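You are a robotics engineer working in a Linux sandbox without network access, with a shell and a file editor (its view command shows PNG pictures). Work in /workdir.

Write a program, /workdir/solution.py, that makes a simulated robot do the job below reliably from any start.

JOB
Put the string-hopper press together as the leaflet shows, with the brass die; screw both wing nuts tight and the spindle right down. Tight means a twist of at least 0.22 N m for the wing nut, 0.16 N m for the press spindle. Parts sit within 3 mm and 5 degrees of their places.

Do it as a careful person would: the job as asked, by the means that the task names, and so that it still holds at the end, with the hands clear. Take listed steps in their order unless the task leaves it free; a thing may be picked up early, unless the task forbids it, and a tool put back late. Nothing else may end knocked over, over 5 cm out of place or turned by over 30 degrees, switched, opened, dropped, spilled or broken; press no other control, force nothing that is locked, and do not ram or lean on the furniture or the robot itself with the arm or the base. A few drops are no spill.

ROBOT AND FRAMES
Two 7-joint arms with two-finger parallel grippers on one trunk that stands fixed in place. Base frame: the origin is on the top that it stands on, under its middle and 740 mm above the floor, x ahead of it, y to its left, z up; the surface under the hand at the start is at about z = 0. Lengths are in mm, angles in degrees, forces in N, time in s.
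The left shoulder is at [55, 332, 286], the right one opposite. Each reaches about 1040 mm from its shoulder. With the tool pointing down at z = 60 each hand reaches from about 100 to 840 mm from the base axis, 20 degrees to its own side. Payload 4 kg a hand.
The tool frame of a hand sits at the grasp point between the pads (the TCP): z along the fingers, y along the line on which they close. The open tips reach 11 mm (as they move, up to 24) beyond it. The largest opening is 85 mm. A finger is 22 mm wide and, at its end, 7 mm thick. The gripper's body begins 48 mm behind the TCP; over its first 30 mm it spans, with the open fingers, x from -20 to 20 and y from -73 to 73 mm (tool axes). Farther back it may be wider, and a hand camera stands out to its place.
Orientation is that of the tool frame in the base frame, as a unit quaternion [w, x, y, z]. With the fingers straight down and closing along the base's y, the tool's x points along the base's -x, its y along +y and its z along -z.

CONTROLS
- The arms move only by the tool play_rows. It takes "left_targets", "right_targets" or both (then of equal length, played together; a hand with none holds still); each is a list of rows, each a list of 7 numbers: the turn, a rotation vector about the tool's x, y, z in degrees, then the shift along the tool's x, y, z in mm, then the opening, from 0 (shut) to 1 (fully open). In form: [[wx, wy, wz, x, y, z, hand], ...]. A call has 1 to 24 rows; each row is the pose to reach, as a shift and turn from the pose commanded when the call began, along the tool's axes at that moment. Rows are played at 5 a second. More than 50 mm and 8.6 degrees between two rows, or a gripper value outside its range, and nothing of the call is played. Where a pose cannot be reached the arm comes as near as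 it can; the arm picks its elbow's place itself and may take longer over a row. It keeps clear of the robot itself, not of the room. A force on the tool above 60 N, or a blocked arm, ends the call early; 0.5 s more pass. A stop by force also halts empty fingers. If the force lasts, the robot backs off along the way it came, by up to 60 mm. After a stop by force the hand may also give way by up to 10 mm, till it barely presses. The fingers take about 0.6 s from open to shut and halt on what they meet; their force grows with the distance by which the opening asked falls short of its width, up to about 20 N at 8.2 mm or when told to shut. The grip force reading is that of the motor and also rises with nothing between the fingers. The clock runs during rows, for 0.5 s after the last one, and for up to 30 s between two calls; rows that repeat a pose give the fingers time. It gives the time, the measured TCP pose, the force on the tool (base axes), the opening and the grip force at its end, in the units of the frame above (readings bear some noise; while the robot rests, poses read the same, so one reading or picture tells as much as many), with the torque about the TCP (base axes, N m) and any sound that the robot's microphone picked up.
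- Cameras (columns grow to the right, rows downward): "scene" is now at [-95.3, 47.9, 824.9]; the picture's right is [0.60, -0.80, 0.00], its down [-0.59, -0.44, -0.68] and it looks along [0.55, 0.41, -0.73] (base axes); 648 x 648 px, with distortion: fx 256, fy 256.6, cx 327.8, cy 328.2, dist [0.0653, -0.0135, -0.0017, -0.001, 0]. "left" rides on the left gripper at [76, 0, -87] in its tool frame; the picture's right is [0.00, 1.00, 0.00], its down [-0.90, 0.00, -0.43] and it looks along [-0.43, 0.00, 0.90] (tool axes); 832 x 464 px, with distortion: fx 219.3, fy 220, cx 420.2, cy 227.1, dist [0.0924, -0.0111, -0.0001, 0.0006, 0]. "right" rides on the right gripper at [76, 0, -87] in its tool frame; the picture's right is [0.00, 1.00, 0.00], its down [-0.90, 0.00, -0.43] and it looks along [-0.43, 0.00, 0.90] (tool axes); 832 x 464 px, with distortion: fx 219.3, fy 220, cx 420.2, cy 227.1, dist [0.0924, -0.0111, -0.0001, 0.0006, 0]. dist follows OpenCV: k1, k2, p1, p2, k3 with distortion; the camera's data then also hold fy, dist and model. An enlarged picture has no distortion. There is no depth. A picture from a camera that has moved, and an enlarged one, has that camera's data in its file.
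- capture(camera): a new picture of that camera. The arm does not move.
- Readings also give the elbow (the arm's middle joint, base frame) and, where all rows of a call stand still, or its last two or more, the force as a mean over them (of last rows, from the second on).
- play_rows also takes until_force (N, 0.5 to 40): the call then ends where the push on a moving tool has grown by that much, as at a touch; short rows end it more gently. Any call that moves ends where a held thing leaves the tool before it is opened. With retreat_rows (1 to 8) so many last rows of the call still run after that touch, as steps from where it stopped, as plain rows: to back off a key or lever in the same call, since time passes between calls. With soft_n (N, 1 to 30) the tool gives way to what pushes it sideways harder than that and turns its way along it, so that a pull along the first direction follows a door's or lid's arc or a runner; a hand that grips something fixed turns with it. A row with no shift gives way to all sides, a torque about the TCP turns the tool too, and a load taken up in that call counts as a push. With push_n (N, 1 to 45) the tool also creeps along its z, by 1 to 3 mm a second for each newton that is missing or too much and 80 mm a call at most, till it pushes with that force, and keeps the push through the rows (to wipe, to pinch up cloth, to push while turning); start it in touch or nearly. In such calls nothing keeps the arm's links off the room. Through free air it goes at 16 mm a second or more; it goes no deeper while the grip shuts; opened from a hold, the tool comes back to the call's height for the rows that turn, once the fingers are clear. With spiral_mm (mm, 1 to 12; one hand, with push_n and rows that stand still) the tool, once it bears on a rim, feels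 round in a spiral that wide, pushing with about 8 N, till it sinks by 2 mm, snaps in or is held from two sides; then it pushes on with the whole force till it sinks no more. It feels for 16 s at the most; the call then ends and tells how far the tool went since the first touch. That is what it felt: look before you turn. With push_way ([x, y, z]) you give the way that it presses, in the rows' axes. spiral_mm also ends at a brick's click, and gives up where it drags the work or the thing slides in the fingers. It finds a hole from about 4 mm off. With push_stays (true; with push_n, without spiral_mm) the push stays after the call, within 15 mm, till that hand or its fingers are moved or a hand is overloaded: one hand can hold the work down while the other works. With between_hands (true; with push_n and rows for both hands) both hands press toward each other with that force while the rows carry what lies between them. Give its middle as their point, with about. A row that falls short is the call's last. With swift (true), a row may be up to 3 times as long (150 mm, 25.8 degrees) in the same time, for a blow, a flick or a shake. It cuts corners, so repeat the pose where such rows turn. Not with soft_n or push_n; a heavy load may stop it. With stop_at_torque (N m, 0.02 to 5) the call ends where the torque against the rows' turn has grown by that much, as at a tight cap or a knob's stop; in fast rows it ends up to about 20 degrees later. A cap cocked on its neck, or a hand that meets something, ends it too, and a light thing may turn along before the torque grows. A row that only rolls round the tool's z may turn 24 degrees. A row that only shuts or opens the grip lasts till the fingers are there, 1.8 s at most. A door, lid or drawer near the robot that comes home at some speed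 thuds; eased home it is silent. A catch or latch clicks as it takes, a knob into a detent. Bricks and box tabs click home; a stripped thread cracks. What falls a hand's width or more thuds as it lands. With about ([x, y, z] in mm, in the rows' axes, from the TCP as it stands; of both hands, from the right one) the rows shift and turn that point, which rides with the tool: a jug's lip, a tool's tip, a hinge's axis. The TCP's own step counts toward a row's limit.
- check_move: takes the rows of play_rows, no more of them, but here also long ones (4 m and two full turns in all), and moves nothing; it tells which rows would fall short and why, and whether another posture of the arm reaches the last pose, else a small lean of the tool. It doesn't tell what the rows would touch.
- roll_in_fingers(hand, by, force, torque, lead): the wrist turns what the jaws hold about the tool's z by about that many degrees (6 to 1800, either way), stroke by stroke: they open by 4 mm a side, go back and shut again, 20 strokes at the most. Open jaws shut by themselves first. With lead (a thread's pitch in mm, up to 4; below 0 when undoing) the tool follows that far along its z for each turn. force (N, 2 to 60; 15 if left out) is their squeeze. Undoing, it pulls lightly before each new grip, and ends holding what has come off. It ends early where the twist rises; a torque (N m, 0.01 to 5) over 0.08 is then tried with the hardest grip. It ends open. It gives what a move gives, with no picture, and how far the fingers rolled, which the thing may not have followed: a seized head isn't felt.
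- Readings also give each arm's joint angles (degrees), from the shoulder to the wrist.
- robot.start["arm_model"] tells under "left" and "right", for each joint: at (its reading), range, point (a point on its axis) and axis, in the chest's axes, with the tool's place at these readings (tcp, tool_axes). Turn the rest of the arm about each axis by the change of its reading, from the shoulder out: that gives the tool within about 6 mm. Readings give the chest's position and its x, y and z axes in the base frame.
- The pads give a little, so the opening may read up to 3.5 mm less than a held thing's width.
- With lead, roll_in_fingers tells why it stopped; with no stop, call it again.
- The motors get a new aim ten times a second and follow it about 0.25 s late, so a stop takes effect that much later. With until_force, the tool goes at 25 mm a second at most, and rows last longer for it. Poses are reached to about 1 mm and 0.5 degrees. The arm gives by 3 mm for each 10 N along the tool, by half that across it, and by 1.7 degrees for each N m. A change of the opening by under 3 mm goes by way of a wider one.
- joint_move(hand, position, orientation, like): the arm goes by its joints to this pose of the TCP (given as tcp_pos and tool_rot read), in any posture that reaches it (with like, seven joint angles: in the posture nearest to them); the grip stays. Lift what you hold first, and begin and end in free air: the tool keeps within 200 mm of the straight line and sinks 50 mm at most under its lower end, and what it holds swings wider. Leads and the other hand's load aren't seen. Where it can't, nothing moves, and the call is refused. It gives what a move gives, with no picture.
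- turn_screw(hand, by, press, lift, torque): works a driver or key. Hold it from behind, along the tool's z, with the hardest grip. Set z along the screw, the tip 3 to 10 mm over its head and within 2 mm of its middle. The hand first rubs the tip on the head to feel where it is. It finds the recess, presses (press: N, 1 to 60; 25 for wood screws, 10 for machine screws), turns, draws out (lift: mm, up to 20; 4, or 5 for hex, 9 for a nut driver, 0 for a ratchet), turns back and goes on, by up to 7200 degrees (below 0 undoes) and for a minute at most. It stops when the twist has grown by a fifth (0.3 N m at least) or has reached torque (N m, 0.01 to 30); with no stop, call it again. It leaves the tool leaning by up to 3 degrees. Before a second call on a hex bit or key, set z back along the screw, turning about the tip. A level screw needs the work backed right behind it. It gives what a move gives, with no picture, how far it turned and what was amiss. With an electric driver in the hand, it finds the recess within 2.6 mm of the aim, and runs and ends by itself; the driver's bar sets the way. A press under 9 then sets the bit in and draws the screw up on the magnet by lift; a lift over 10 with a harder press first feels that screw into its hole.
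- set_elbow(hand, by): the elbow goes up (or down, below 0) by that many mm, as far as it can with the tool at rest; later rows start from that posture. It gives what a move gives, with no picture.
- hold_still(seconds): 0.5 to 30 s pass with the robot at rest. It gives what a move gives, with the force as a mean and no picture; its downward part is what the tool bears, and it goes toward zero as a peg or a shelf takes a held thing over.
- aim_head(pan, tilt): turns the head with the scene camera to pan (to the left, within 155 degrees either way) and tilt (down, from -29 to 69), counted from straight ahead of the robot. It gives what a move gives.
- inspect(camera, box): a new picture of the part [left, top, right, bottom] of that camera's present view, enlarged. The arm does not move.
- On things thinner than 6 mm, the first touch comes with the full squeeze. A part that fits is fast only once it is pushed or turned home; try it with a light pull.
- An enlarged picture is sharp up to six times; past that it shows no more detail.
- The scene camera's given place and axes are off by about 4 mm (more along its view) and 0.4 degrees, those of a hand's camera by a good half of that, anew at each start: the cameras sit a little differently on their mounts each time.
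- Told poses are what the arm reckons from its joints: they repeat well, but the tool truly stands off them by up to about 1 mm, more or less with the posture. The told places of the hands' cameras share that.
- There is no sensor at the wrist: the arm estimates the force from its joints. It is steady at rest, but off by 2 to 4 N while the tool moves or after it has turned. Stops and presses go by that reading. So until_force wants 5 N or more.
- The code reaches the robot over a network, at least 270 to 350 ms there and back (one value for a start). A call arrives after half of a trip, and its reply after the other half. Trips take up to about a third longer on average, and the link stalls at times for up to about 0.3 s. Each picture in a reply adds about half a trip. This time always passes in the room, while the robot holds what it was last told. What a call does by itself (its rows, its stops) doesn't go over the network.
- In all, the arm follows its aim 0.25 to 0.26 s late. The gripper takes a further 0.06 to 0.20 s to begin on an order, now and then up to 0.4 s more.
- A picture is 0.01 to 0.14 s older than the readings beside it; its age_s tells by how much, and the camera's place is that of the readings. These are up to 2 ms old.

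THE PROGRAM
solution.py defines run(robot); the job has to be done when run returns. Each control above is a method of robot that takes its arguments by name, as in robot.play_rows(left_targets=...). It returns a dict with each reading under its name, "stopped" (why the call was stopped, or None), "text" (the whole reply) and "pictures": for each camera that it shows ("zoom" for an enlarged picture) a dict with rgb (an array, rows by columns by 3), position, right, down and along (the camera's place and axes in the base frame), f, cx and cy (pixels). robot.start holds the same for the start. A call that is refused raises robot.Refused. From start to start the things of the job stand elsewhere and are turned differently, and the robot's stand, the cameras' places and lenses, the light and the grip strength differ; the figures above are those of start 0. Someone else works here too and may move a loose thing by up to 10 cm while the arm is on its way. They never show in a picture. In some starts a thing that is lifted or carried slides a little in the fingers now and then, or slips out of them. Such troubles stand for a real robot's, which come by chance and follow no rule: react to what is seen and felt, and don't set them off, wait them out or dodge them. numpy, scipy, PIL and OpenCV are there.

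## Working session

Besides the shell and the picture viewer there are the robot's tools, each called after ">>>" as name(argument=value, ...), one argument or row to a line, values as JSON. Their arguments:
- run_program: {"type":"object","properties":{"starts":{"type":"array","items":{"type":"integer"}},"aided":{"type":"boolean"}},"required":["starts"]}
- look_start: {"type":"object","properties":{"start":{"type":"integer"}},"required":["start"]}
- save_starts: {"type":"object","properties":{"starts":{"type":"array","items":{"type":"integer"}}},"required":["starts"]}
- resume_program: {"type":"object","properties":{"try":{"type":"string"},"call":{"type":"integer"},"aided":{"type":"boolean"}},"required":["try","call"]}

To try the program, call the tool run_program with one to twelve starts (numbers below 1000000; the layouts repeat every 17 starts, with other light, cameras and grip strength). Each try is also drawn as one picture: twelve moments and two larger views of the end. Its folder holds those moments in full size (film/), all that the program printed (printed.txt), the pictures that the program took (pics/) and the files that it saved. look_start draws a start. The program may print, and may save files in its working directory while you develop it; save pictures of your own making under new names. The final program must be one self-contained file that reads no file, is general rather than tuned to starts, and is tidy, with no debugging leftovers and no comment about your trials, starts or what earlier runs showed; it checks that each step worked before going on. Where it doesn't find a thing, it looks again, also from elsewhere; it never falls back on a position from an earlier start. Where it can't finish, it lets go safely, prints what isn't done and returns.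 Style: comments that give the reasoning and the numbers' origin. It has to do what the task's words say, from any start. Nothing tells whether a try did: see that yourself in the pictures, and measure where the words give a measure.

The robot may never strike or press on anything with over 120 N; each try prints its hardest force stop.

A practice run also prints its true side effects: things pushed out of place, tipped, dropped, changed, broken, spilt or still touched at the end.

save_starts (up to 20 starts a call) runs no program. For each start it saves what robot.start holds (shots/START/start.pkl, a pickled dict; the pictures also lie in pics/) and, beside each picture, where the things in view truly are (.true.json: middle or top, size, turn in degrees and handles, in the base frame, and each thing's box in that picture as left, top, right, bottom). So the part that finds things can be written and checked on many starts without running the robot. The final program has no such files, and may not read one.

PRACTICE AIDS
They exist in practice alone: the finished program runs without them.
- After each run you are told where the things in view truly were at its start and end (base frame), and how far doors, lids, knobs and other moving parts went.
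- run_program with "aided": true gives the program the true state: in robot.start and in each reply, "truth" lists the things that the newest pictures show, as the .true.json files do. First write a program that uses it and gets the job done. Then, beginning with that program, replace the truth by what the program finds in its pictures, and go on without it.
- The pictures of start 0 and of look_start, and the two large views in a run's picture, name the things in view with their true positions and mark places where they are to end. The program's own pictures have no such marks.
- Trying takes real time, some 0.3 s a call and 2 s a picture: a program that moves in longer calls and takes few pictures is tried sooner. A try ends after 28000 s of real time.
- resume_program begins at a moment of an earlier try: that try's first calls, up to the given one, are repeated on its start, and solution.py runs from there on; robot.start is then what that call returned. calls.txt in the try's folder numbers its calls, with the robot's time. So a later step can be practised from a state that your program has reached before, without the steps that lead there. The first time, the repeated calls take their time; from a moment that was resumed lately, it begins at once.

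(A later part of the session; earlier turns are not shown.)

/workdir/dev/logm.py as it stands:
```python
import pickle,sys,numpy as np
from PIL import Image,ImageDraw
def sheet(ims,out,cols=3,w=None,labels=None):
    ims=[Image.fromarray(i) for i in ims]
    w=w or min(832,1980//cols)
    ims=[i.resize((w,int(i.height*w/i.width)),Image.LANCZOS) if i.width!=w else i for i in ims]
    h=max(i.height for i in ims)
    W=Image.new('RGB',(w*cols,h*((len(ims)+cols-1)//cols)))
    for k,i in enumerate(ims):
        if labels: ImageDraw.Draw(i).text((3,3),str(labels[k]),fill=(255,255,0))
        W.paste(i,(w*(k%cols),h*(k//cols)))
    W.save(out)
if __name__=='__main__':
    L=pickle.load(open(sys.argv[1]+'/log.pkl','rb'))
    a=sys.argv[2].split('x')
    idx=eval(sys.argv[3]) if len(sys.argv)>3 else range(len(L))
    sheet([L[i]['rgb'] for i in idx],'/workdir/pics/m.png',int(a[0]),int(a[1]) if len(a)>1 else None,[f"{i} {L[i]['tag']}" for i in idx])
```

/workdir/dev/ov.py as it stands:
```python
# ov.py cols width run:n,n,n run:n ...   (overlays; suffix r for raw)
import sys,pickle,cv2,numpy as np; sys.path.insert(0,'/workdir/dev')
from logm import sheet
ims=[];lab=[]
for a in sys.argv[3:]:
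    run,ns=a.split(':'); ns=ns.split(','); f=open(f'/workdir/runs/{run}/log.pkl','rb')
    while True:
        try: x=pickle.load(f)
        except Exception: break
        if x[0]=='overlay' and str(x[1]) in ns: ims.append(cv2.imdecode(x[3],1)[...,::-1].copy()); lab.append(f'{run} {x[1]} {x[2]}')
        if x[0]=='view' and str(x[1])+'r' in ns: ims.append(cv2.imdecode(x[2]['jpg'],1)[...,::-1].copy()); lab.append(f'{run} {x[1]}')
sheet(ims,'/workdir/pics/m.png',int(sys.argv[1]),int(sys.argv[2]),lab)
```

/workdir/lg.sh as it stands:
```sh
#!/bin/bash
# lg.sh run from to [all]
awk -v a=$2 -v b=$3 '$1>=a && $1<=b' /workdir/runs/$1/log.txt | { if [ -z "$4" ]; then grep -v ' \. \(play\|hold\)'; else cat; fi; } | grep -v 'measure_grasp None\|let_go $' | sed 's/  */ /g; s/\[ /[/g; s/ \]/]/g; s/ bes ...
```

```bash
cd /workdir; cat src/f_arm.py; sed -n 65,155p src/k_job.py
```

```text
# ---------------------------------------------------------------------------------------------
# One arm: what it can reach, and its moves.
# ---------------------------------------------------------------------------------------------

UPPER_ARM, FOREARM, WRIST_TO_TCP = 420.8, 314.3, 310.0  # from the joints in the arm model
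# How far the upper arm may lean and still clear a leaflet's top: beside its column, farther off.
STEEP_ARM, FLAT_ARM = 60.0, 85.0
FULLY_OPEN = 85.0
ROWS_A_CALL = 24


class Trouble(Exception):
    """A step did not go as it should; the text says how."""


class NoWay(Trouble):
    """The arm does not get there, and has stayed in free air."""


class Lost(Exception):
    """The job can't be finished; the text says why."""


def stepped(start, poses, mm, degrees):
    """The way from start through the poses, cut into steps no longer than mm and degrees."""
    steps = []
    for a, b in zip([start, *poses], poses):
        way, rotation = place_of(inverse(a) @ b), turn_of(inverse(a) @ b)
        count = max(1, int(np.ceil(max(length(way) / mm, length(rotation) / degrees) - 0.02)))
        steps += [a @ shift(*way * share) @ turn(*rotation * share)
                  for share in np.arange(1, count + 1) / count]
    return steps


def as_rows(start, poses, opening):
    rows = [np.zeros(7)]
    for move in inverse(start) @ np.array(poses):
        rotation = turn_of(move)
        if length(rotation - rows[-1][:3]) > 180:  # past half a turn, go on round the same way
            rotation -= 360 * unit(rotation)
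        rows.append(np.hstack([rotation, place_of(move), np.clip(opening / FULLY_OPEN, 0, 1)]))
    return np.array(rows[1:]).tolist()


class Arm:
    def __init__(self, robot, side):
        self.robot, self.side = robot, side
        joints = np.array(robot.start["arm_model"][side]["point"]) + robot.start["chest position"]
        self.shoulder = np.array([*joints[0, :2], joints[1, 2]])
        self.note(robot.start)
        # Rows count from the commanded pose, off which a grip may pull the tool.
        self.aim, self.opening = self.pose, FULLY_OPEN
        self.flattest, self.parked, self.refused = STEEP_ARM, False, []

    def note(self, reply):
        def reading(name):
            return np.array(reply[f"{self.side}_{name}"], float)

        self.pose = shift(*reading("tcp_pos"))
        self.pose[:3, :3] = Rotation.from_quat(np.roll(reading("tool_rot"), -1)).as_matrix()
        self.width, self.elbow = float(reading("width")), reading("elbow")
        self.joints = reading("joint angles")
        self.joints[::2] *= 1 if self.side == "left" else -1  # the right arm counts these backwards

    def postures(self, poses):
        """For each pose, with the elbow straight up: the arm's heading, the bends of shoulder and
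        elbow, and the wrist's roll, bend and roll."""
        wrist = place_of(poses) - WRIST_TO_TCP * poses[..., :3, 2] - self.shoulder
        span, bearing = length(wrist), np.arctan2(wrist[..., 1], wrist[..., 0])
        elbow = np.arccos(np.clip((span ** 2 - UPPER_ARM ** 2 - FOREARM ** 2)
                                  / (2 * UPPER_ARM * FOREARM), -1, 1))
        shoulder = np.arccos(wrist[..., 2] / span) - np.arctan2(
            FOREARM * np.sin(elbow), UPPER_ARM + FOREARM * np.cos(elbow))
        out = np.stack([np.cos(bearing), np.sin(bearing), 0 * bearing], -1)
        slope = (shoulder + elbow)[..., None]
        forearm = np.stack([out * np.cos(slope) - Z * np.sin(slope), np.cross(Z, out),
                            out * np.sin(slope) + Z * np.cos(slope)], -2)
        m = forearm @ poses[..., :3, :3]
        bent = np.where(m[..., 0, 2] < -0.5 * np.abs(m[..., 1, 2]), -1, 1)  # rather than roll > 115
        return np.degrees(np.stack([
            bearing, shoulder, elbow, np.arctan2(bent * m[..., 1, 2], bent * m[..., 0, 2]),
            bent * np.arccos(np.clip(m[..., 2, 2], -1, 1)),
            np.arctan2(-bent * m[..., 2, 1], bent * m[..., 2, 0])], -1))

    def pose_in(self, posture):
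        bearing, shoulder, elbow, roll, bend, tool_roll = posture
        return (shift(*self.shoulder) @ turn(z=bearing) @ turn(y=shoulder) @ shift(z=UPPER_ARM)
                @ turn(y=elbow) @ shift(z=FOREARM) @ turn(z=roll) @ turn(y=bend)
                @ turn(z=tool_roll + 180) @ shift(z=WRIST_TO_TCP))

    def strain(self, poses):
        """0 for a pose that comes easy, a few units near a joint's end, infinite out of reach."""
        angles = self.postures(poses)
        # Some degrees inside the joints' ranges. The last roll gets all the way round, since the
        # arm swings its elbow aside when that joint nears its end.
        spare = np.minimum(angles - [-150, -60, 14, -160, -60, -185],
                           [150, self.flattest, 142, 160, 112, 185] - angles)
        near_ends = np.sum(np.clip(1 - spare / [20, 20, 10, 30, 15, 150], 0, 1) ** 2, -1)
        straight_wrist = np.clip(1 - angles[..., 4] / 25, 0, 1)  # where its two rolls race
        return np.where(spare.min(-1) < 0, np.inf, near_ends + 2 * straight_wrist)

    def over(self, point, height):
        """An easy upright pose, as nearly over the point as the arm gets at that height."""
        out = np.asarray(point)[:2] - self.shoulder[:2]
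        return (shift(*self.shoulder[:2], height) @ turn(z=np.clip(heading(out), -90, 90))
                @ shift(np.clip(length(out), 260, 560)) @ turn(x=180))

    def between(self, start, goal):
        """Poses from start to goal with each joint turning evenly, so that none meets its end."""
        a, b = self.postures(np.array([start, goal]))
        if abs(a[5]) > 120:
            a[5] = self.joints[6] + wrapped(a[5] - self.joints[6])
        poses = np.array([self.pose_in(a + (b - a) * share) for share in np.linspace(0, 1, 9)])
        moves = inverse(poses[:-1]) @ poses[1:]
        count = int(8 * np.max([length(place_of(moves)) / 30, length(turn_of(moves)) / 7.5]))
        return np.array([self.pose_in(a + (b - a) * s) for s in np.linspace(0, 1, count + 2)])

    def can_follow(self, poses):
        """Asks the robot whether it would get through these poses from where it is."""
        some = np.linspace(0, len(poses) - 1, min(len(poses), ROWS_A_CALL))
        rows = as_rows(self.aim, [poses[int(i)] for i in some], self.opening)
        return "fall short" not in self.robot.check_move(**{self.side + "_targets": rows})["text"]

    def refuses(self, pose):
        """Whether the robot has said, now or before, that this arm can't come down to the pose.
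        It is not asked about a parked arm, in whose way the other may just be."""
        if any(within(known, pose, 10, 5) for known in self.refused):
            return True
        above = shift(z=max(0, 150 - pose[2, 3])) @ pose
        if self.parked or self.can_follow([*self.between(self.pose, above), pose]):
            return False
        self.refused.append(pose)
        return True

    def move(self, poses, mm=40.0, degrees=8.0, opening=None, **stops):
        """Goes through the poses at so many mm and degrees a row (the robot takes up to 50 and
        8.6). Returns why it stopped, if it did."""
        self.opening = self.opening if opening is None else opening
        steps = stepped(self.aim, poses, mm, degrees)
        for some in np.array_split(steps, -(-len(steps) // ROWS_A_CALL)):
            rows = as_rows(self.aim, some, self.opening)
            reply = self.robot.play_rows(**{self.side + "_targets": rows}, **stops)
            self.note(reply)
            self.aim = self.pose if reply["stopped"] else some[-1]
            if reply["stopped"]:
                return reply["stopped"]
        return None

    def go(self, poses, leeway=4, **how):
        """A move in free air that has to get to its end, within so many mm and degrees."""
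        stopped = self.move(poses, **how)
        self.aim = self.pose
        if stopped or not within(poses[-1], self.pose, leeway, leeway):
            raise Trouble(stopped or "the arm fell short of its pose")

    def travel(self, poses, mm):
        """A long move, in stages after each of which the elbow is seen to."""
        steps = stepped(self.aim, poses, mm, 8)
        for stage in np.array_split(steps, -(-len(steps) // 8)):
            start, shoulder = self.pose, self.joints[1]
            self.go(stage, mm=mm)
            self.raise_elbow()
            if self.joints[1] > max(shoulder, self.flattest) + 2:
                self.go([*stage[::-1], start], mm=mm)
                raise NoWay("the elbow would come too low")

    def cross_over(self, goal):
        """Goes from one pose above everything to another, and opens the hand fully."""
        self.go(self.between(self.pose, goal), leeway=60, opening=FULLY_OPEN)
        self.raise_elbow()
        self.settle()

    def raise_elbow(self):
        """The elbow drifts aside as the tool turns; there it costs reach and nears the room."""
        top = self.shoulder[2] + UPPER_ARM * np.cos(np.radians(self.postures(self.pose)[1]))
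        if top - self.elbow[2] > 15:
            self.note(self.robot.set_elbow(hand=self.side, by=float(top - self.elbow[2])))

    def grip(self, opening):
        self.move([self.aim], opening=opening)  # such a row lasts till the fingers are there

    def settle(self):
        self.note(self.robot.hold_still(seconds=0.5))

    def feel_down(self):
        """Presses the held part down lightly and feels round with it for its opening."""
        self.move([self.aim] * 2, push_n=8, spiral_mm=6, push_way=(-self.aim[2, :3]).tolist())

    def go_exactly(self, pose):
        """Poses are reached to about a millimetre; a move by what is missing takes most of it up.
        The parts fit each other with 0.6 mm of play."""
        for _ in range(3):
            self.go([pose, pose, pose], mm=15)
            if length((place_of(pose) - place_of(self.pose))[:2]) < 0.35:
                break


                if len(scores) and scores[0] > score:
                    pose, score = poses[0], scores[0]
            if score > 0.65:  # in plain view it scores about 0.8
                break
        if pose is None:
            raise Lost("the stand is nowhere to be seen")
        return pose

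    def viewpoints(self, thing, radius, height, first=45):
        """Four poses round the thing; the angle of the first counts from its far side."""
        middle = place_of(thing.pose)
        angles = heading(middle - self.arm.shoulder) + first + np.arange(0, 360, 90)
        return [self.arm.over(middle + apply(turn(z=a), radius * X), height) for a in angles]

    def survey(self):
        """Gets the other arm out of the way and looks at the table from all round the stand."""
        self.park(self.arms[1])
        for pose in self.viewpoints(self.stand, 230, SAFE_HEIGHT):
            self.arm.cross_over(pose)
            self.camera.measure_mount()
            views = []
            for aside in (shift(y=50), shift(-50), shift()):  # both ways, so that every edge shifts
                self.arm.go([pose @ aside], leeway=60)
                self.arm.settle()
                views.append(self.camera.wide())
            self.room.cloud = np.vstack([self.room.cloud, edge_points(views[2], views[:2])])
            for thing in self.things:
                if not thing.found:
                    self.scan(thing, views[2])
        self.room.sift_cloud()
        if self.room.is_low_round(self.arm.shoulder):
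            self.arm.flattest = FLAT_ARM

    def recognise(self, thing, point, expected=()):
        """Whether an enlarged picture shows the thing near the point, in one of the expected
        poses or at rest; if so, its pose is noted."""
        shape, others = self.room.shape_and_others(thing)
        view = self.camera.close_up(point, length(shape.points - coloured_middle(shape)).max() + 15)

        def at_rest(kind, rest):
            covers = [other for other in others if kind is shape or other[0] is not kind]
            return [fit for fit in sightings(kind, rest, view, point, covers)
                    if fit.seen > MOSTLY_SEEN]

        def is_its_twin(fit):
            return any(length(apply(fit.pose, shape.middle) - apply(pose, shape.middle)) <= 15
                       for other, pose in others if other is shape)

        # Most credit goes to its having stayed, less to its place on the press or its usual rest,
        # and least to its having fallen over or leaning.
        fits = [fitted(shape, pose, view, [1.5, 1.5, 2, 1, 1, 5], others) for pose in expected]
        fits = [credited(fit, 1.3) for fit in fits if fit.seen > 0.2]
        if thing.found:
            stayed = fitted(shape, thing.pose, view, [1, 1, 0.7, 0.7, 0.7, 1.5], others)
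            fits.append(credited(stayed, 1.8, 0.1))
        rival = max((fit.match - 0.1 for kind in LOOK_ALIKES.get(shape, ())
                     for fit in at_rest(kind, np.eye(4))), default=0)
        near_plate = length((point - place_of(self.stand.pose))[:2]) < 130
        levels = (0, PLATE_TOP) if near_plate and thing is not self.stand else (0,)
        for level, rest in itertools.product(levels, thing.rests):
            fits += [credited(fit, 1.35 if rest is thing.rests[0] else 1.15)
                     for fit in at_rest(shape, shift(z=level) @ rest) if fit.match > rival]
        fits = [fit for fit in fits if not is_its_twin(fit)
                and not (shape is BRIDGE and lacks_boss(fit.pose, view, others))]
        if not fits:
            return False
        best = best_proven(fits)
        for _ in range(2):
            if abs(best.match - thing.least_match) < 0.15 or best.pose[2, 2] < -0.9:  # doubtful
                leaning = leaning_sightings(shape, best.pose, thing.rests[0], view, others)
                best = best_proven([best, *(credited(fit, 1.1) for fit in leaning)])
        least_proof = 4 * shape.radius * (thing.least_match - CHANCE_MATCH)  # of half its outline
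        if best.match < thing.least_match or best.proof < least_proof:
            return False
        self.room.place(thing, best.pose)
        return True

    def scan(self, thing, view):
        """Whether one of the likeliest patches of colour in the view turns out to be the thing.
        One that has gone missing may have fallen over, and is sought harder."""
        shape, others = self.room.shape_and_others(thing)
        rests, patches = (thing.rests[:1], 3) if thing.pose is None else (thing.rests[:2], 5)
        poses, scores = map(np.concatenate, zip(*(
            guesses(shape, rest, view, place_of(self.stand.pose), 500, others) for rest in rests)))
        poses = poses[np.argsort(-scores)[:np.sum(scores > 0.3)]]
        points = (apply(poses[i], coloured_middle(shape))
                  for i in distinct(shape, poses, shape.radius))
        points = (p for p in points if not self.room.screens(view.eye, p, min(shape.radius, 40)))
        return any(self.recognise(thing, point) for point in itertools.islice(points, patches))

    def look_at(self, thing):
```

```bash
cd /workdir; cat runs/039_start114/printed.txt | uniq -c | head -50; ./lg.sh 039_start114 448 700 | grep -v refused | cut -c1-160 | awk 'NR<=70'
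```

```text
      1  the arm fell short of its pose | [624] bridge: the arm fell short of its pose | [628] bridge: the arm fell short of its pose | [632] bridge: the arm fell short of its pose | [636] bridge: the arm fell short of its pose | [640] bridge: the arm fell short of its pose | [644] bridge: the arm fell short of its pose | [648] bridge: the arm fell short of its pose | [652] bridge: the arm fell short of its pose | [656] bridge: the arm fell short of its pose | [660] bridge: the arm fell short of its pose | [664] bridge: the arm fell short of its pose | [773] wing nut: stopped in row 7 (left hand): the held thing left the tool; the commanded pose is now the measured one | [798] wing nut: it has shifted in the fingers | [805] wing nut: it has shifted in the fingers | [812] wing nut: it has shifted in the fingers | [1075] spindle: it is not where it was | [1205] The press is put together and tight. cpu 236 mem 161
 453 687.2 recognise -> bridge True [477.8 519.2 27.2] h-50.8 l90.4 m0.61 s1.00 p254 n157 | true [469. 512. 28.] y129.0 t90 err [0.3 0.3 -1.2]
 459 687.2 next_move -> left w25.04871875112474 c8.0 [504.8 473.2 38.8] h-30.0 l180.0 => [526.3 718.2 24.7] h80.8 l179.6 False
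 459 687.2 next_move -> left w25.04871875112474 c8.0 [504.8 473.2 38.8] h-30.0 l180.0 => [526.3 718.2 24.7] h80.8 l179.6 False
 459 687.2 pick bridge w25.04871875112474 [504.8 473.2 38.8] h-30.0 l180.0
 464 720.2 recognise -> bridge True [477.3 519.1 27.1] h-50.8 l90.3 m0.65 s1.00 p246 n146 | true [469. 512. 28.] y129.0 t90 err [-0.4 0.3 -1.2]
 467 734.9 recognise -> bridge True [477.6 519.5 27.4] h-50.8 l90.2 m0.69 s0.58 p151 n116 | true [469. 512. 28.] y129.0 t90 err [0.1 0.6 -0.5]
 469 744.4 put bridge checkpoint 469
 469 744.4 put bridge
 474 744.4 next_move -> left w16.1 c8.0 [505.5 473.9 39.4] h-29.8 l179.8 => [525.6 718.8 25.6] h81.0 l179.3 False
 480 758.4 . set_ [525. 716.7 42.1] F [0.2 -2. -3.5] T [0.25 0. -0.14] w 16.1 q [-32 54 16 72 -16 54 -30]
 483 763.6 search bridge
 483 763.6 change_to left
 485 765.0 recognise -> bridge True [509.7 669. 14.] h80.6 l90.6 m0.53 s0.98 p148 n25 | true [521. 668. 13.] y-99.0 t90 err [-4. -25.1 -6.8]
 487 765.0 next_move -> left w16 c3 [521.5 689.7 31.9] h80.3 l153.4 => [373.9 513.3 176.3] h163.4 l90.0 True
 487 765.0 pick bridge w16 [521.5 689.7 31.9] h80.3 l153.4
 491 773.6 . set_ [516.1 645.3 120.6] F [1. 1.4 -0.4] T [-0.07 -0.03 0.02] w 30.4 q [-9 38 21 100 20 32 -72]
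 493 775.0 recognise -> bridge True [510.7 670.3 11.2] h80.8 l89.0 m0.82 s1.00 p407 n14 | true [521. 668. 13.] y-99.0 t90 err [0.6 0.6 -1.6]
 496 779.4 recognise -> bridge True [510.9 670.7 10.4] h80.9 l89.0 m0.78 s0.86 p193 n14 | true [521. 668. 13.] y-99.0 t90 err [0.9 1.5 -3.9]
 498 784.8 put bridge checkpoint 498
 498 784.8 put bridge
 499 784.8 next_move -> left w16 c3 [521.6 690.6 29.9] h81.1 l150.0 => [373.7 513.3 176.1] h163.4 l89.7 True
 499 784.8 insert bridge
 501 789.5 PRINT bridge: stopped in row 8 (left hand): the held thing left the tool; the commanded pose is now the measured one; trying again
 501 789.5 recover 
 504 793.6 search bridge
 504 793.6 change_to left
 506 794.9 recognise -> bridge False [524.4 620.7 85.] h-87.9 l89.9 m0.33 s0.89 p16 n12 | true [546. 647. 11.] y-109.0 t180 err [-11.2 -29.8 74.]
 508 794.9 recognise -> bridge True [546.9 646.9 21.3] h-108.6 l179.8 m0.85 s0.87 p351 n24 | true [546. 647. 11.] y-109.0 t180 err [0.9 -0.2 -0.7]
 512 794.9 next_move -> left w26 c0.0 [545.4 642.6 34.3] h71.5 l150.0 => [514.5 650.4 90.5] h-60.0 l120.0 False
 512 794.9 pick bridge w26 [545.4 642.6 34.3] h71.5 l150.0
 516 805.3 recognise -> bridge True [547.1 647.6 20.7] h-108.5 l179.7 m0.57 s0.85 p198 n26 | true [546. 647. 11.] y-109.0 t180 err [1.1 0.3 4.4]
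 519 810.3 recognise -> bridge True [546.5 647.1 20.9] h-108.5 l179.6 m0.62 s1.00 p269 n26 | true [546. 647. 11.] y-109.0 t180 err [0.8 0.9 4.8]
 521 816.8 put bridge checkpoint 521
 521 816.8 put bridge
 524 816.8 next_move -> left w26 c0.0 [545.1 642.5 33.7] h71.8 l149.5 => [514.2 650.4 90.8] h-59.7 l120.2 False
 532 833.2 search bridge
 532 833.2 change_to left
 534 834.6 recognise -> bridge True [504.3 667.5 88.4] h114.3 l90.2 m0.67 s1.00 p200 n4 | true [502. 671. 86.] y120.0 t90 err [-3.2 6.1 2.3]
 536 834.6 next_move -> left w26 c0.0 [490.6 691.2 97.3] h-59.8 l134.8 => [396.3 517.7 195.6] h133.4 l135.0 True
 536 834.6 pick bridge w26 [490.6 691.2 97.3] h-59.8 l134.8
 541 847.5 . set_ [454.1 752.3 167.8] F [0.1 2.3 0.7] T [-0.25 0.09 -0.39] w 39.6 q [-70 64 -14 44 -25 97 122]
 543 848.9 recognise -> bridge True [508.8 659.1 81.8] h139.5 l89.3 m0.64 s1.00 p198 n26 | true [502. 671. 86.] y120.0 t90 err [1.3 -2.4 -4.1]
 543 848.9 PRINT bridge: it is not where it was; trying again
 543 848.9 recover 
 545 853.9 search bridge
 545 853.9 change_to left
 547 855.2 recognise -> bridge True [509.1 658.9 81.1] h136.6 l89.3 m0.65 s1.00 p209 n13 | true [502. 671. 86.] y120.0 t90 err [1.6 -2.6 -4.7]
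 549 855.2 next_move -> left w26 c0.0 [495.6 682.4 90.5] h120.2 l135.7 => [396.3 517.7 195.6] h-46.6 l135.0 True
 549 855.2 pick bridge w26 [495.6 682.4 90.5] h120.2 l135.7
 556 869.0 recognise -> bridge True [510.5 656.9 82.3] h126.0 l89.1 m0.62 s1.00 p269 n14 | true [502. 671. 86.] y120.0 t90 err [3.2 -4.8 -3.5]
 559 873.3 recognise -> bridge True [510.5 656.5 82.5] h126.6 l88.7 m0.65 s0.98 p279 n5 | true [502. 671. 86.] y120.0 t90 err [3. -4.9 -3.2]
 561 878.8 put bridge checkpoint 561
 561 878.8 put bridge
 562 878.8 next_move -> left w26 c0.0 [496.8 680. 92.3] h120.2 l136.3 => [396.4 518. 195.7] h-46.5 l135.0 True
 562 878.8 insert bridge
 569 890.4 measure_grasp -> moved [-0.2 0.3 -0.1] [-0. 1.2 -0.4] [400.1 513.2 221.5] h-47.1 l1.5 m0.58 s0.58 p131 n2 | true [401. 513. 231.] y133.0 t1 err [-0.6
 570 890.4 measure_stand -> [402.5 511.2 -0.7] h133.4 l0.0 m0.00 s0.00 p0 n2 | true [401. 509. 97.] y-48.0 t0 err [1.5 2.2 -0.7]
 570 890.4 PRINT bridge: the stand is not where it was; trying again
 570 890.4 recover 
 572 894.2 search stand
 572 894.2 change_to left
 574 895.5 recognise -> stand False [358.2 502.9 -0.] h74.6 l0.1 m0.07 s0.36 p-141 n4 | true [401. 509. 97.] y-48.0 t0 err [-42.7 -6.1 -0.]
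 576 895.5 recognise -> stand False [571.1 275.9 0.2] h102.9 l0.0 m0.07 s0.98 p-436 n3 | true [401. 509. 97.] y-48.0 t0 err [170. -233.1 0.2]
 583 907.0 recognise -> stand True [401.4 508.5 -0.5] h131.8 l0.1 m0.57 s0.68 p514 n16 | true [401. 509. 97.] y-48.0 t0 err [0.5 -0.1 -1.1]
 583 907.0 put bridge checkpoint 583
 583 907.0 put bridge
 584 907.0 next_move -> left w26 c0.0 [497.1 680.1 92.6] h120.5 l137.5 => [408. 502. 195.8] h132.2 l133.8 True
 584 907.0 insert bridge
 590 920.2 measure_grasp -> moved [0.5 -0.2 0.] [0. 0.5 0.1] [404.3 507.2 220.5] h131.4 l0.8 m0.63 s0.58 p156 n2 | true [405. 507. 231.] y-48.0 t1 err [-0.6 0. 
 591 920.2 measure_stand -> [401.4 508.5 -0.5] h131.8 l0.1 m0.00 s0.00 p0 n2 | true [401. 509. 97.] y-48.0 t0 err [0.5 -0.3 -0.5]
```

```bash
cd /workdir; ./lg.sh 039_start114 591 700 1| grep -v refused | cut -c1-200 | awk 'NR<=60'; echo ...;  ./lg.sh 039_start114 660 720 | grep -v refused | cut -c1-200
```

```text
 591 920.2 measure_stand -> [401.4 508.5 -0.5] h131.8 l0.1 m0.00 s0.00 p0 n2 | true [401. 509. 97.] y-48.0 t0 err [0.5 -0.3 -0.5]
 591 920.2 PRINT bridge: the stand is not where it was; trying again
 591 920.2 recover 
 592 922.7 . hold [409.2 502.3 245.6] F [1.5 2. -5.6] T [0.22 0.01 -0.01] w 26.0 q [-4 34 -6 89 35 92 -143]
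 593 923.9 . play [408.8 502. 260.7] F [1.6 2.1 -5.2] T [0.21 -0.01 -0.03] w 26.0 q [-4 33 -5 88 35 94 -142]
 593 923.9 search stand
 593 923.9 change_to left
 595 926.6 . play [360.4 498.5 265.2] F [1.9 0.5 -4.7] T [0.24 0.13 0.06] w 26.0 q [-19 24 -15 96 28 88 -105]
 596 928.8 . play [313.2 474.9 270.4] F [1.6 1.3 -5.] T [0.04 0.13 0.19] w 26.0 q [-37 9 -21 106 14 77 -50]
 597 931.2 . play [290.2 449.8 250.] F [-0.1 2.5 -4.3] T [-0.23 -0.06 0.09] w 26.0 q [-47 -2 -18 120 -1 62 2]
 598 932.2 . play [290.3 449.8 249.9] F [0.1 2.1 -4.] T [-0.19 -0.05 0.08] w 26.0 q [-47 -2 -18 120 -1 62 2]
 599 933.5 . hold [290.3 449.8 250.] F [0.2 2.3 -4.2] T [-0.22 -0.04 0.08] w 26.0 q [-47 -2 -18 120 -1 62 2]
 600 933.5 recognise -> stand True [401.6 508.3 -0.9] h131.7 l0.2 m0.57 s0.68 p521 n16 | true [401. 509. 97.] y-48.0 t0 err [0.6 -0.3 -0.9]
 600 933.5 put bridge checkpoint 600
 600 933.5 put bridge
 601 933.5 next_move -> left w26 c0.0 [497. 679.9 93.4] h120.4 l138.0 => [394.8 516.7 195.3] h-47.7 l133.2 True
 601 933.5 insert bridge
 603 939.3 . play [308.5 442.3 245.1] F [0.7 3. -4.1] T [-0.41 0.08 0.1] w 26.0 q [-51 5 -14 116 -12 67 37]
 604 941.3 . play [360.6 465.8 245.] F [1.2 3.5 -3.6] T [-0.38 0.13 -0.2] w 26.0 q [-68 17 -19 111 -28 69 90]
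 605 943.3 . play [395.6 516.6 245.4] F [0.3 4.2 -4.3] T [-0.32 0.04 -0.49] w 26.0 q [-79 26 -23 108 -38 68 126]
 606 944.6 . hold [395.6 516.5 245.4] F [0.2 3.9 -4.1] T [-0.28 0.05 -0.45] w 26.0 q [-79 26 -23 108 -38 68 126]
 607 944.6 measure_grasp -> moved [0.3 0.4 -0.] [-0.2 0.5 -0.2] [399.5 511. 221.6] h-48.7 l2.8 m0.61 s0.58 p148 n2 | true [400. 511. 231.] y131.0 t2 err [-0.2 0.4 1.6]
 608 944.6 measure_stand -> [401.6 508.3 -0.9] h131.7 l0.2 m0.00 s0.00 p0 n2 | true [401. 509. 97.] y-48.0 t0 err [0.6 -0.3 -0.9]
 608 944.6 PRINT bridge: the stand is not where it was; trying again
 608 944.6 recover 
 609 947.2 . hold [395.6 516.5 245.4] F [0.1 4.2 -4.4] T [-0.36 0.01 -0.44] w 26.0 q [-79 26 -23 108 -38 68 126]
 610 948.4 . play [395.2 515.9 260.3] F [1. 3.2 -4.2] T [-0.27 0.12 -0.44] w 26.0 q [-80 24 -23 107 -38 70 125]
 610 948.4 search stand
 610 948.4 change_to left
 612 951.2 . play [406. 446.5 249.9] F [1.2 3.2 -5.] T [-0.53 0.22 -0.1] w 26.0 q [-50 20 -17 101 -19 72 64]
 613 953.7 . play [462. 393.9 249.4] F [0.8 3. -4.4] T [-0.41 0.2 0.08] w 26.0 q [-18 17 -11 98 3 65 -3]
 614 954.7 . play [461.9 393.9 249.4] F [0.7 2.9 -4.3] T [-0.42 0.19 0.09] w 26.0 q [-18 17 -11 98 3 65 -3]
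 615 956.1 . hold [461.8 393.9 249.4] F [0.6 3.1 -4.2] T [-0.43 0.15 0.07] w 26.0 q [-18 17 -11 98 3 65 -3]
 616 956.1 recognise -> stand True [401. 509. -2.5] h131.8 l0.3 m0.43 s0.75 p303 n16 | true [401. 509. 97.] y-48.0 t0 err [-0.3 0.3 -2.5]
 618 961.8 . play [487.8 443.4 236.3] F [1. 1.2 -3.9] T [-0.11 0.02 0.04] w 26.0 q [-24 26 -5 87 -6 72 -14]
 619 964.3 . play [512.4 558.4 135.9] F [0.6 1. -4.9] T [-0.02 0.02 0.04] w 26.0 q [-41 46 1 77 -25 75 -30]
 620 966.5 . play [498.1 680.1 119.6] F [-1.1 -0.6 7.2] T [0.04 -0.24 -0.05] w 26.0 q [-57 59 4 62 -41 87 -48]
 620 966.5 PRINT bridge: the arm fell short of its pose; trying again
 620 966.5 recover 
 621 967.8 . hold [498.1 680.1 119.6] F [-0.9 -0.9 7.4] T [0.01 -0.15 -0.04] w 26.0 q [-57 59 4 62 -41 87 -48]
 622 969.8 . play [498.4 679.6 127.9] F [-0.4 0. -5.3] T [0.06 -0.22 -0.04] w 26.0 q [-56 58 4 62 -41 87 -48]
 624 971.8 . play [497.2 680.1 119.5] F [-1.6 -1.3 7.5] T [0.04 0.03 -0.1] w 26.0 q [-57 59 4 62 -41 87 -47]
 624 971.8 PRINT bridge: the arm fell short of its pose; trying again
 624 971.8 recover 
 625 973.2 . hold [497.3 680.2 119.5] F [-1.2 -1. 7.2] T [0.03 0.03 -0.11] w 26.0 q [-57 59 4 62 -41 87 -48]
 626 974.4 . play [496.5 679.3 127.] F [0.8 -0.4 -3.7] T [0.2 0.03 -0.11] w 26.0 q [-56 58 4 62 -41 87 -48]
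 628 976.4 . play [498. 680.5 119.] F [-1.8 -0.3 8.2] T [-0.1 0.07 -0.08] w 26.0 q [-57 59 4 61 -41 87 -48]
 628 976.4 PRINT bridge: the arm fell short of its pose; trying again
 628 976.4 recover 
 629 977.9 . hold [498.1 680.5 119.] F [-1.3 -0.1 7.9] T [-0.1 0.08 -0.09] w 26.0 q [-57 59 4 61 -41 87 -48]
 630 979.1 . play [497.6 680.5 127.7] F [0.4 0.8 -4.8] T [-0.02 -0.08 -0.1] w 26.0 q [-56 58 4 61 -40 88 -48]
 632 981.1 . play [498.2 679.7 118.7] F [-2.2 -0.4 6.3] T [-0.39 -0.05 -0.05] w 26.0 q [-57 59 4 62 -41 87 -48]
 632 981.1 PRINT bridge: the arm fell short of its pose; trying again
 632 981.1 recover 
 633 982.4 . hold [498.1 679.7 118.7] F [-2.3 -0.4 5.8] T [-0.38 -0.06 -0.05] w 26.0 q [-57 59 4 62 -41 86 -48]
 634 983.7 . play [496.6 680. 127.1] F [0.5 -0.1 -6.1] T [-0.14 -0.08 -0.06] w 26.0 q [-56 58 4 62 -41 87 -48]
 636 985.6 . play [498.1 679.2 118.4] F [-0.7 -1.3 5.6] T [-0.22 0.12 -0.06] w 26.0 q [-57 59 4 63 -41 86 -47]
 636 985.6 PRINT bridge: the arm fell short of its pose; trying again
 636 985.6 recover 
 637 987.0 . hold [498.1 679.2 118.4] F [-0.8 -1.4 5.3] T [-0.2 0.09 -0.03] w 26.0 q [-57 59 4 63 -41 86 -47]
...
 660 1013.0 PRINT bridge: the arm fell short of its pose; trying again
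 660 1013.0 recover 
 664 1017.5 PRINT bridge: the arm fell short of its pose; trying again
 664 1017.5 recover 
 671 1027.1 search bridge
 671 1027.1 change_to left
 678 1037.0 recognise -> bridge False [491. 685.2 86.4] h39.8 l89.9 m0.28 s1.00 p10 n13 | true [496. 683. 86.] y120.0 t90 err [5.7 4.7 0.4]
 680 1037.0 recognise -> bridge False [592.1 206.3 10.3] h-129.4 l79.6 m0.20 s0.85 p-33 n18 | true [496. 683. 86.] y120.0 t90 err [87.7 -470. -73.7]
 681 1037.0 recognise -> bridge False [552.4 276. 15.5] h49.5 l99.9 m0.32 s1.00 p46 n12 | true [496. 683. 86.] y120.0 t90 err [64.7 -414. -72.4]
 682 1037.0 recognise -> bridge False [495.9 678.2 86.2] h-112.8 l90.3 m0.27 s0.99 p6 n12 | true [496. 683. 86.] y120.0 t90 err [3. 5.7 0.1]
 683 1037.0 recognise -> bridge False [518.1 711. 13.1] h50.3 l89.9 m0.36 s0.70 p59 n12 | true [496. 683. 86.] y120.0 t90 err [30.6 21. -72.8]
 684 1037.0 recognise -> bridge False [542.5 180.5 15.3] h47.5 l97.0 m0.22 s1.00 p-20 n12 | true [496. 683. 86.] y120.0 t90 err [54.6 -509.9 -72.1]
 690 1054.6 recognise -> bridge False [498.6 675.4 79.3] h-41.1 l90.5 m0.81 s1.00 p258 n25 | true [496. 683. 86.] y120.0 t90 err [-2.9 1.9 -6.8]
 692 1054.6 recognise -> bridge False [498.7 675.4 79.5] h-41.0 l90.5 m0.82 s1.00 p264 n24 | true [496. 683. 86.] y120.0 t90 err [-2.9 1.9 -6.6]
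 693 1054.6 recognise -> bridge False [491.1 688.7 80.2] h-43.0 l89.5 m0.62 s1.00 p227 n24 | true [496. 683. 86.] y120.0 t90 err [0.7 -3.7 -5.7]
 694 1054.6 recognise -> bridge False [536.1 184.9 14.2] h44.1 l90.7 m0.31 s1.00 p40 n24 | true [496. 683. 86.] y120.0 t90 err [47.8 -506. -72.]
 695 1054.6 recognise -> bridge False [526.4 266.5 11.8] h45.4 l85.1 m0.32 s1.00 p41 n18 | true [496. 683. 86.] y120.0 t90 err [38.3 -424.2 -73.2]
 696 1054.6 recognise -> bridge False [451.9 436.1 25.3] h-138.2 l172.2 m0.31 s0.94 p39 n126 | true [496. 683. 86.] y120.0 t90 err [-45.3 -247.7 -71.6]
 701 1082.0 recognise -> bridge True [499.3 672.5 79.8] h-162.9 l89.8 m0.61 s1.00 p125 n25 | true [496. 683. 86.] y120.0 t90 err [-2.2 -1. -6.1]
 703 1082.0 next_move -> left w26 c0.0 [485.9 696.2 88.9] h-59.6 l135.2 => [406.3 502.9 193.8] h-48.2 l135.3 True
 703 1082.0 pick bridge w26 [485.9 696.2 88.9] h-59.6 l135.2
 708 1094.7 . set_ [451.8 757.9 159.1] F [0.8 4.5 -0.4] T [-0.43 0.23 -0.39] w 84.9 q [-70 65 -14 42 -25 99 122]
 710 1096.0 recognise -> bridge True [502.8 671.5 82.1] h142.0 l89.4 m0.67 s1.00 p210 n14 | true [496. 683. 86.] y120.0 t90 err [1.3 -2. -3.8]
 713 1100.6 recognise -> bridge True [502.8 672.5 82.7] h136.7 l89.4 m0.58 s1.00 p141 n14 | true [496. 683. 86.] y120.0 t90 err [1.1 -1.1 -3.2]
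 715 1106.6 put bridge checkpoint 715
 715 1106.6 put bridge
 716 1106.6 next_move -> left w26 c0.0 [489.1 696.5 92.8] h-59.5 l135.6 => [407.2 502.6 194.3] h-48.5 l135.2 True
 716 1106.6 insert bridge
```

```bash
cd /workdir; python3 dev/ov.py 2 500 039_start114:569,570,590,591; ls -la pics/m.png
```

```text
-rw-r--r-- 1 agent agent 666794 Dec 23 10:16 pics/m.png
```

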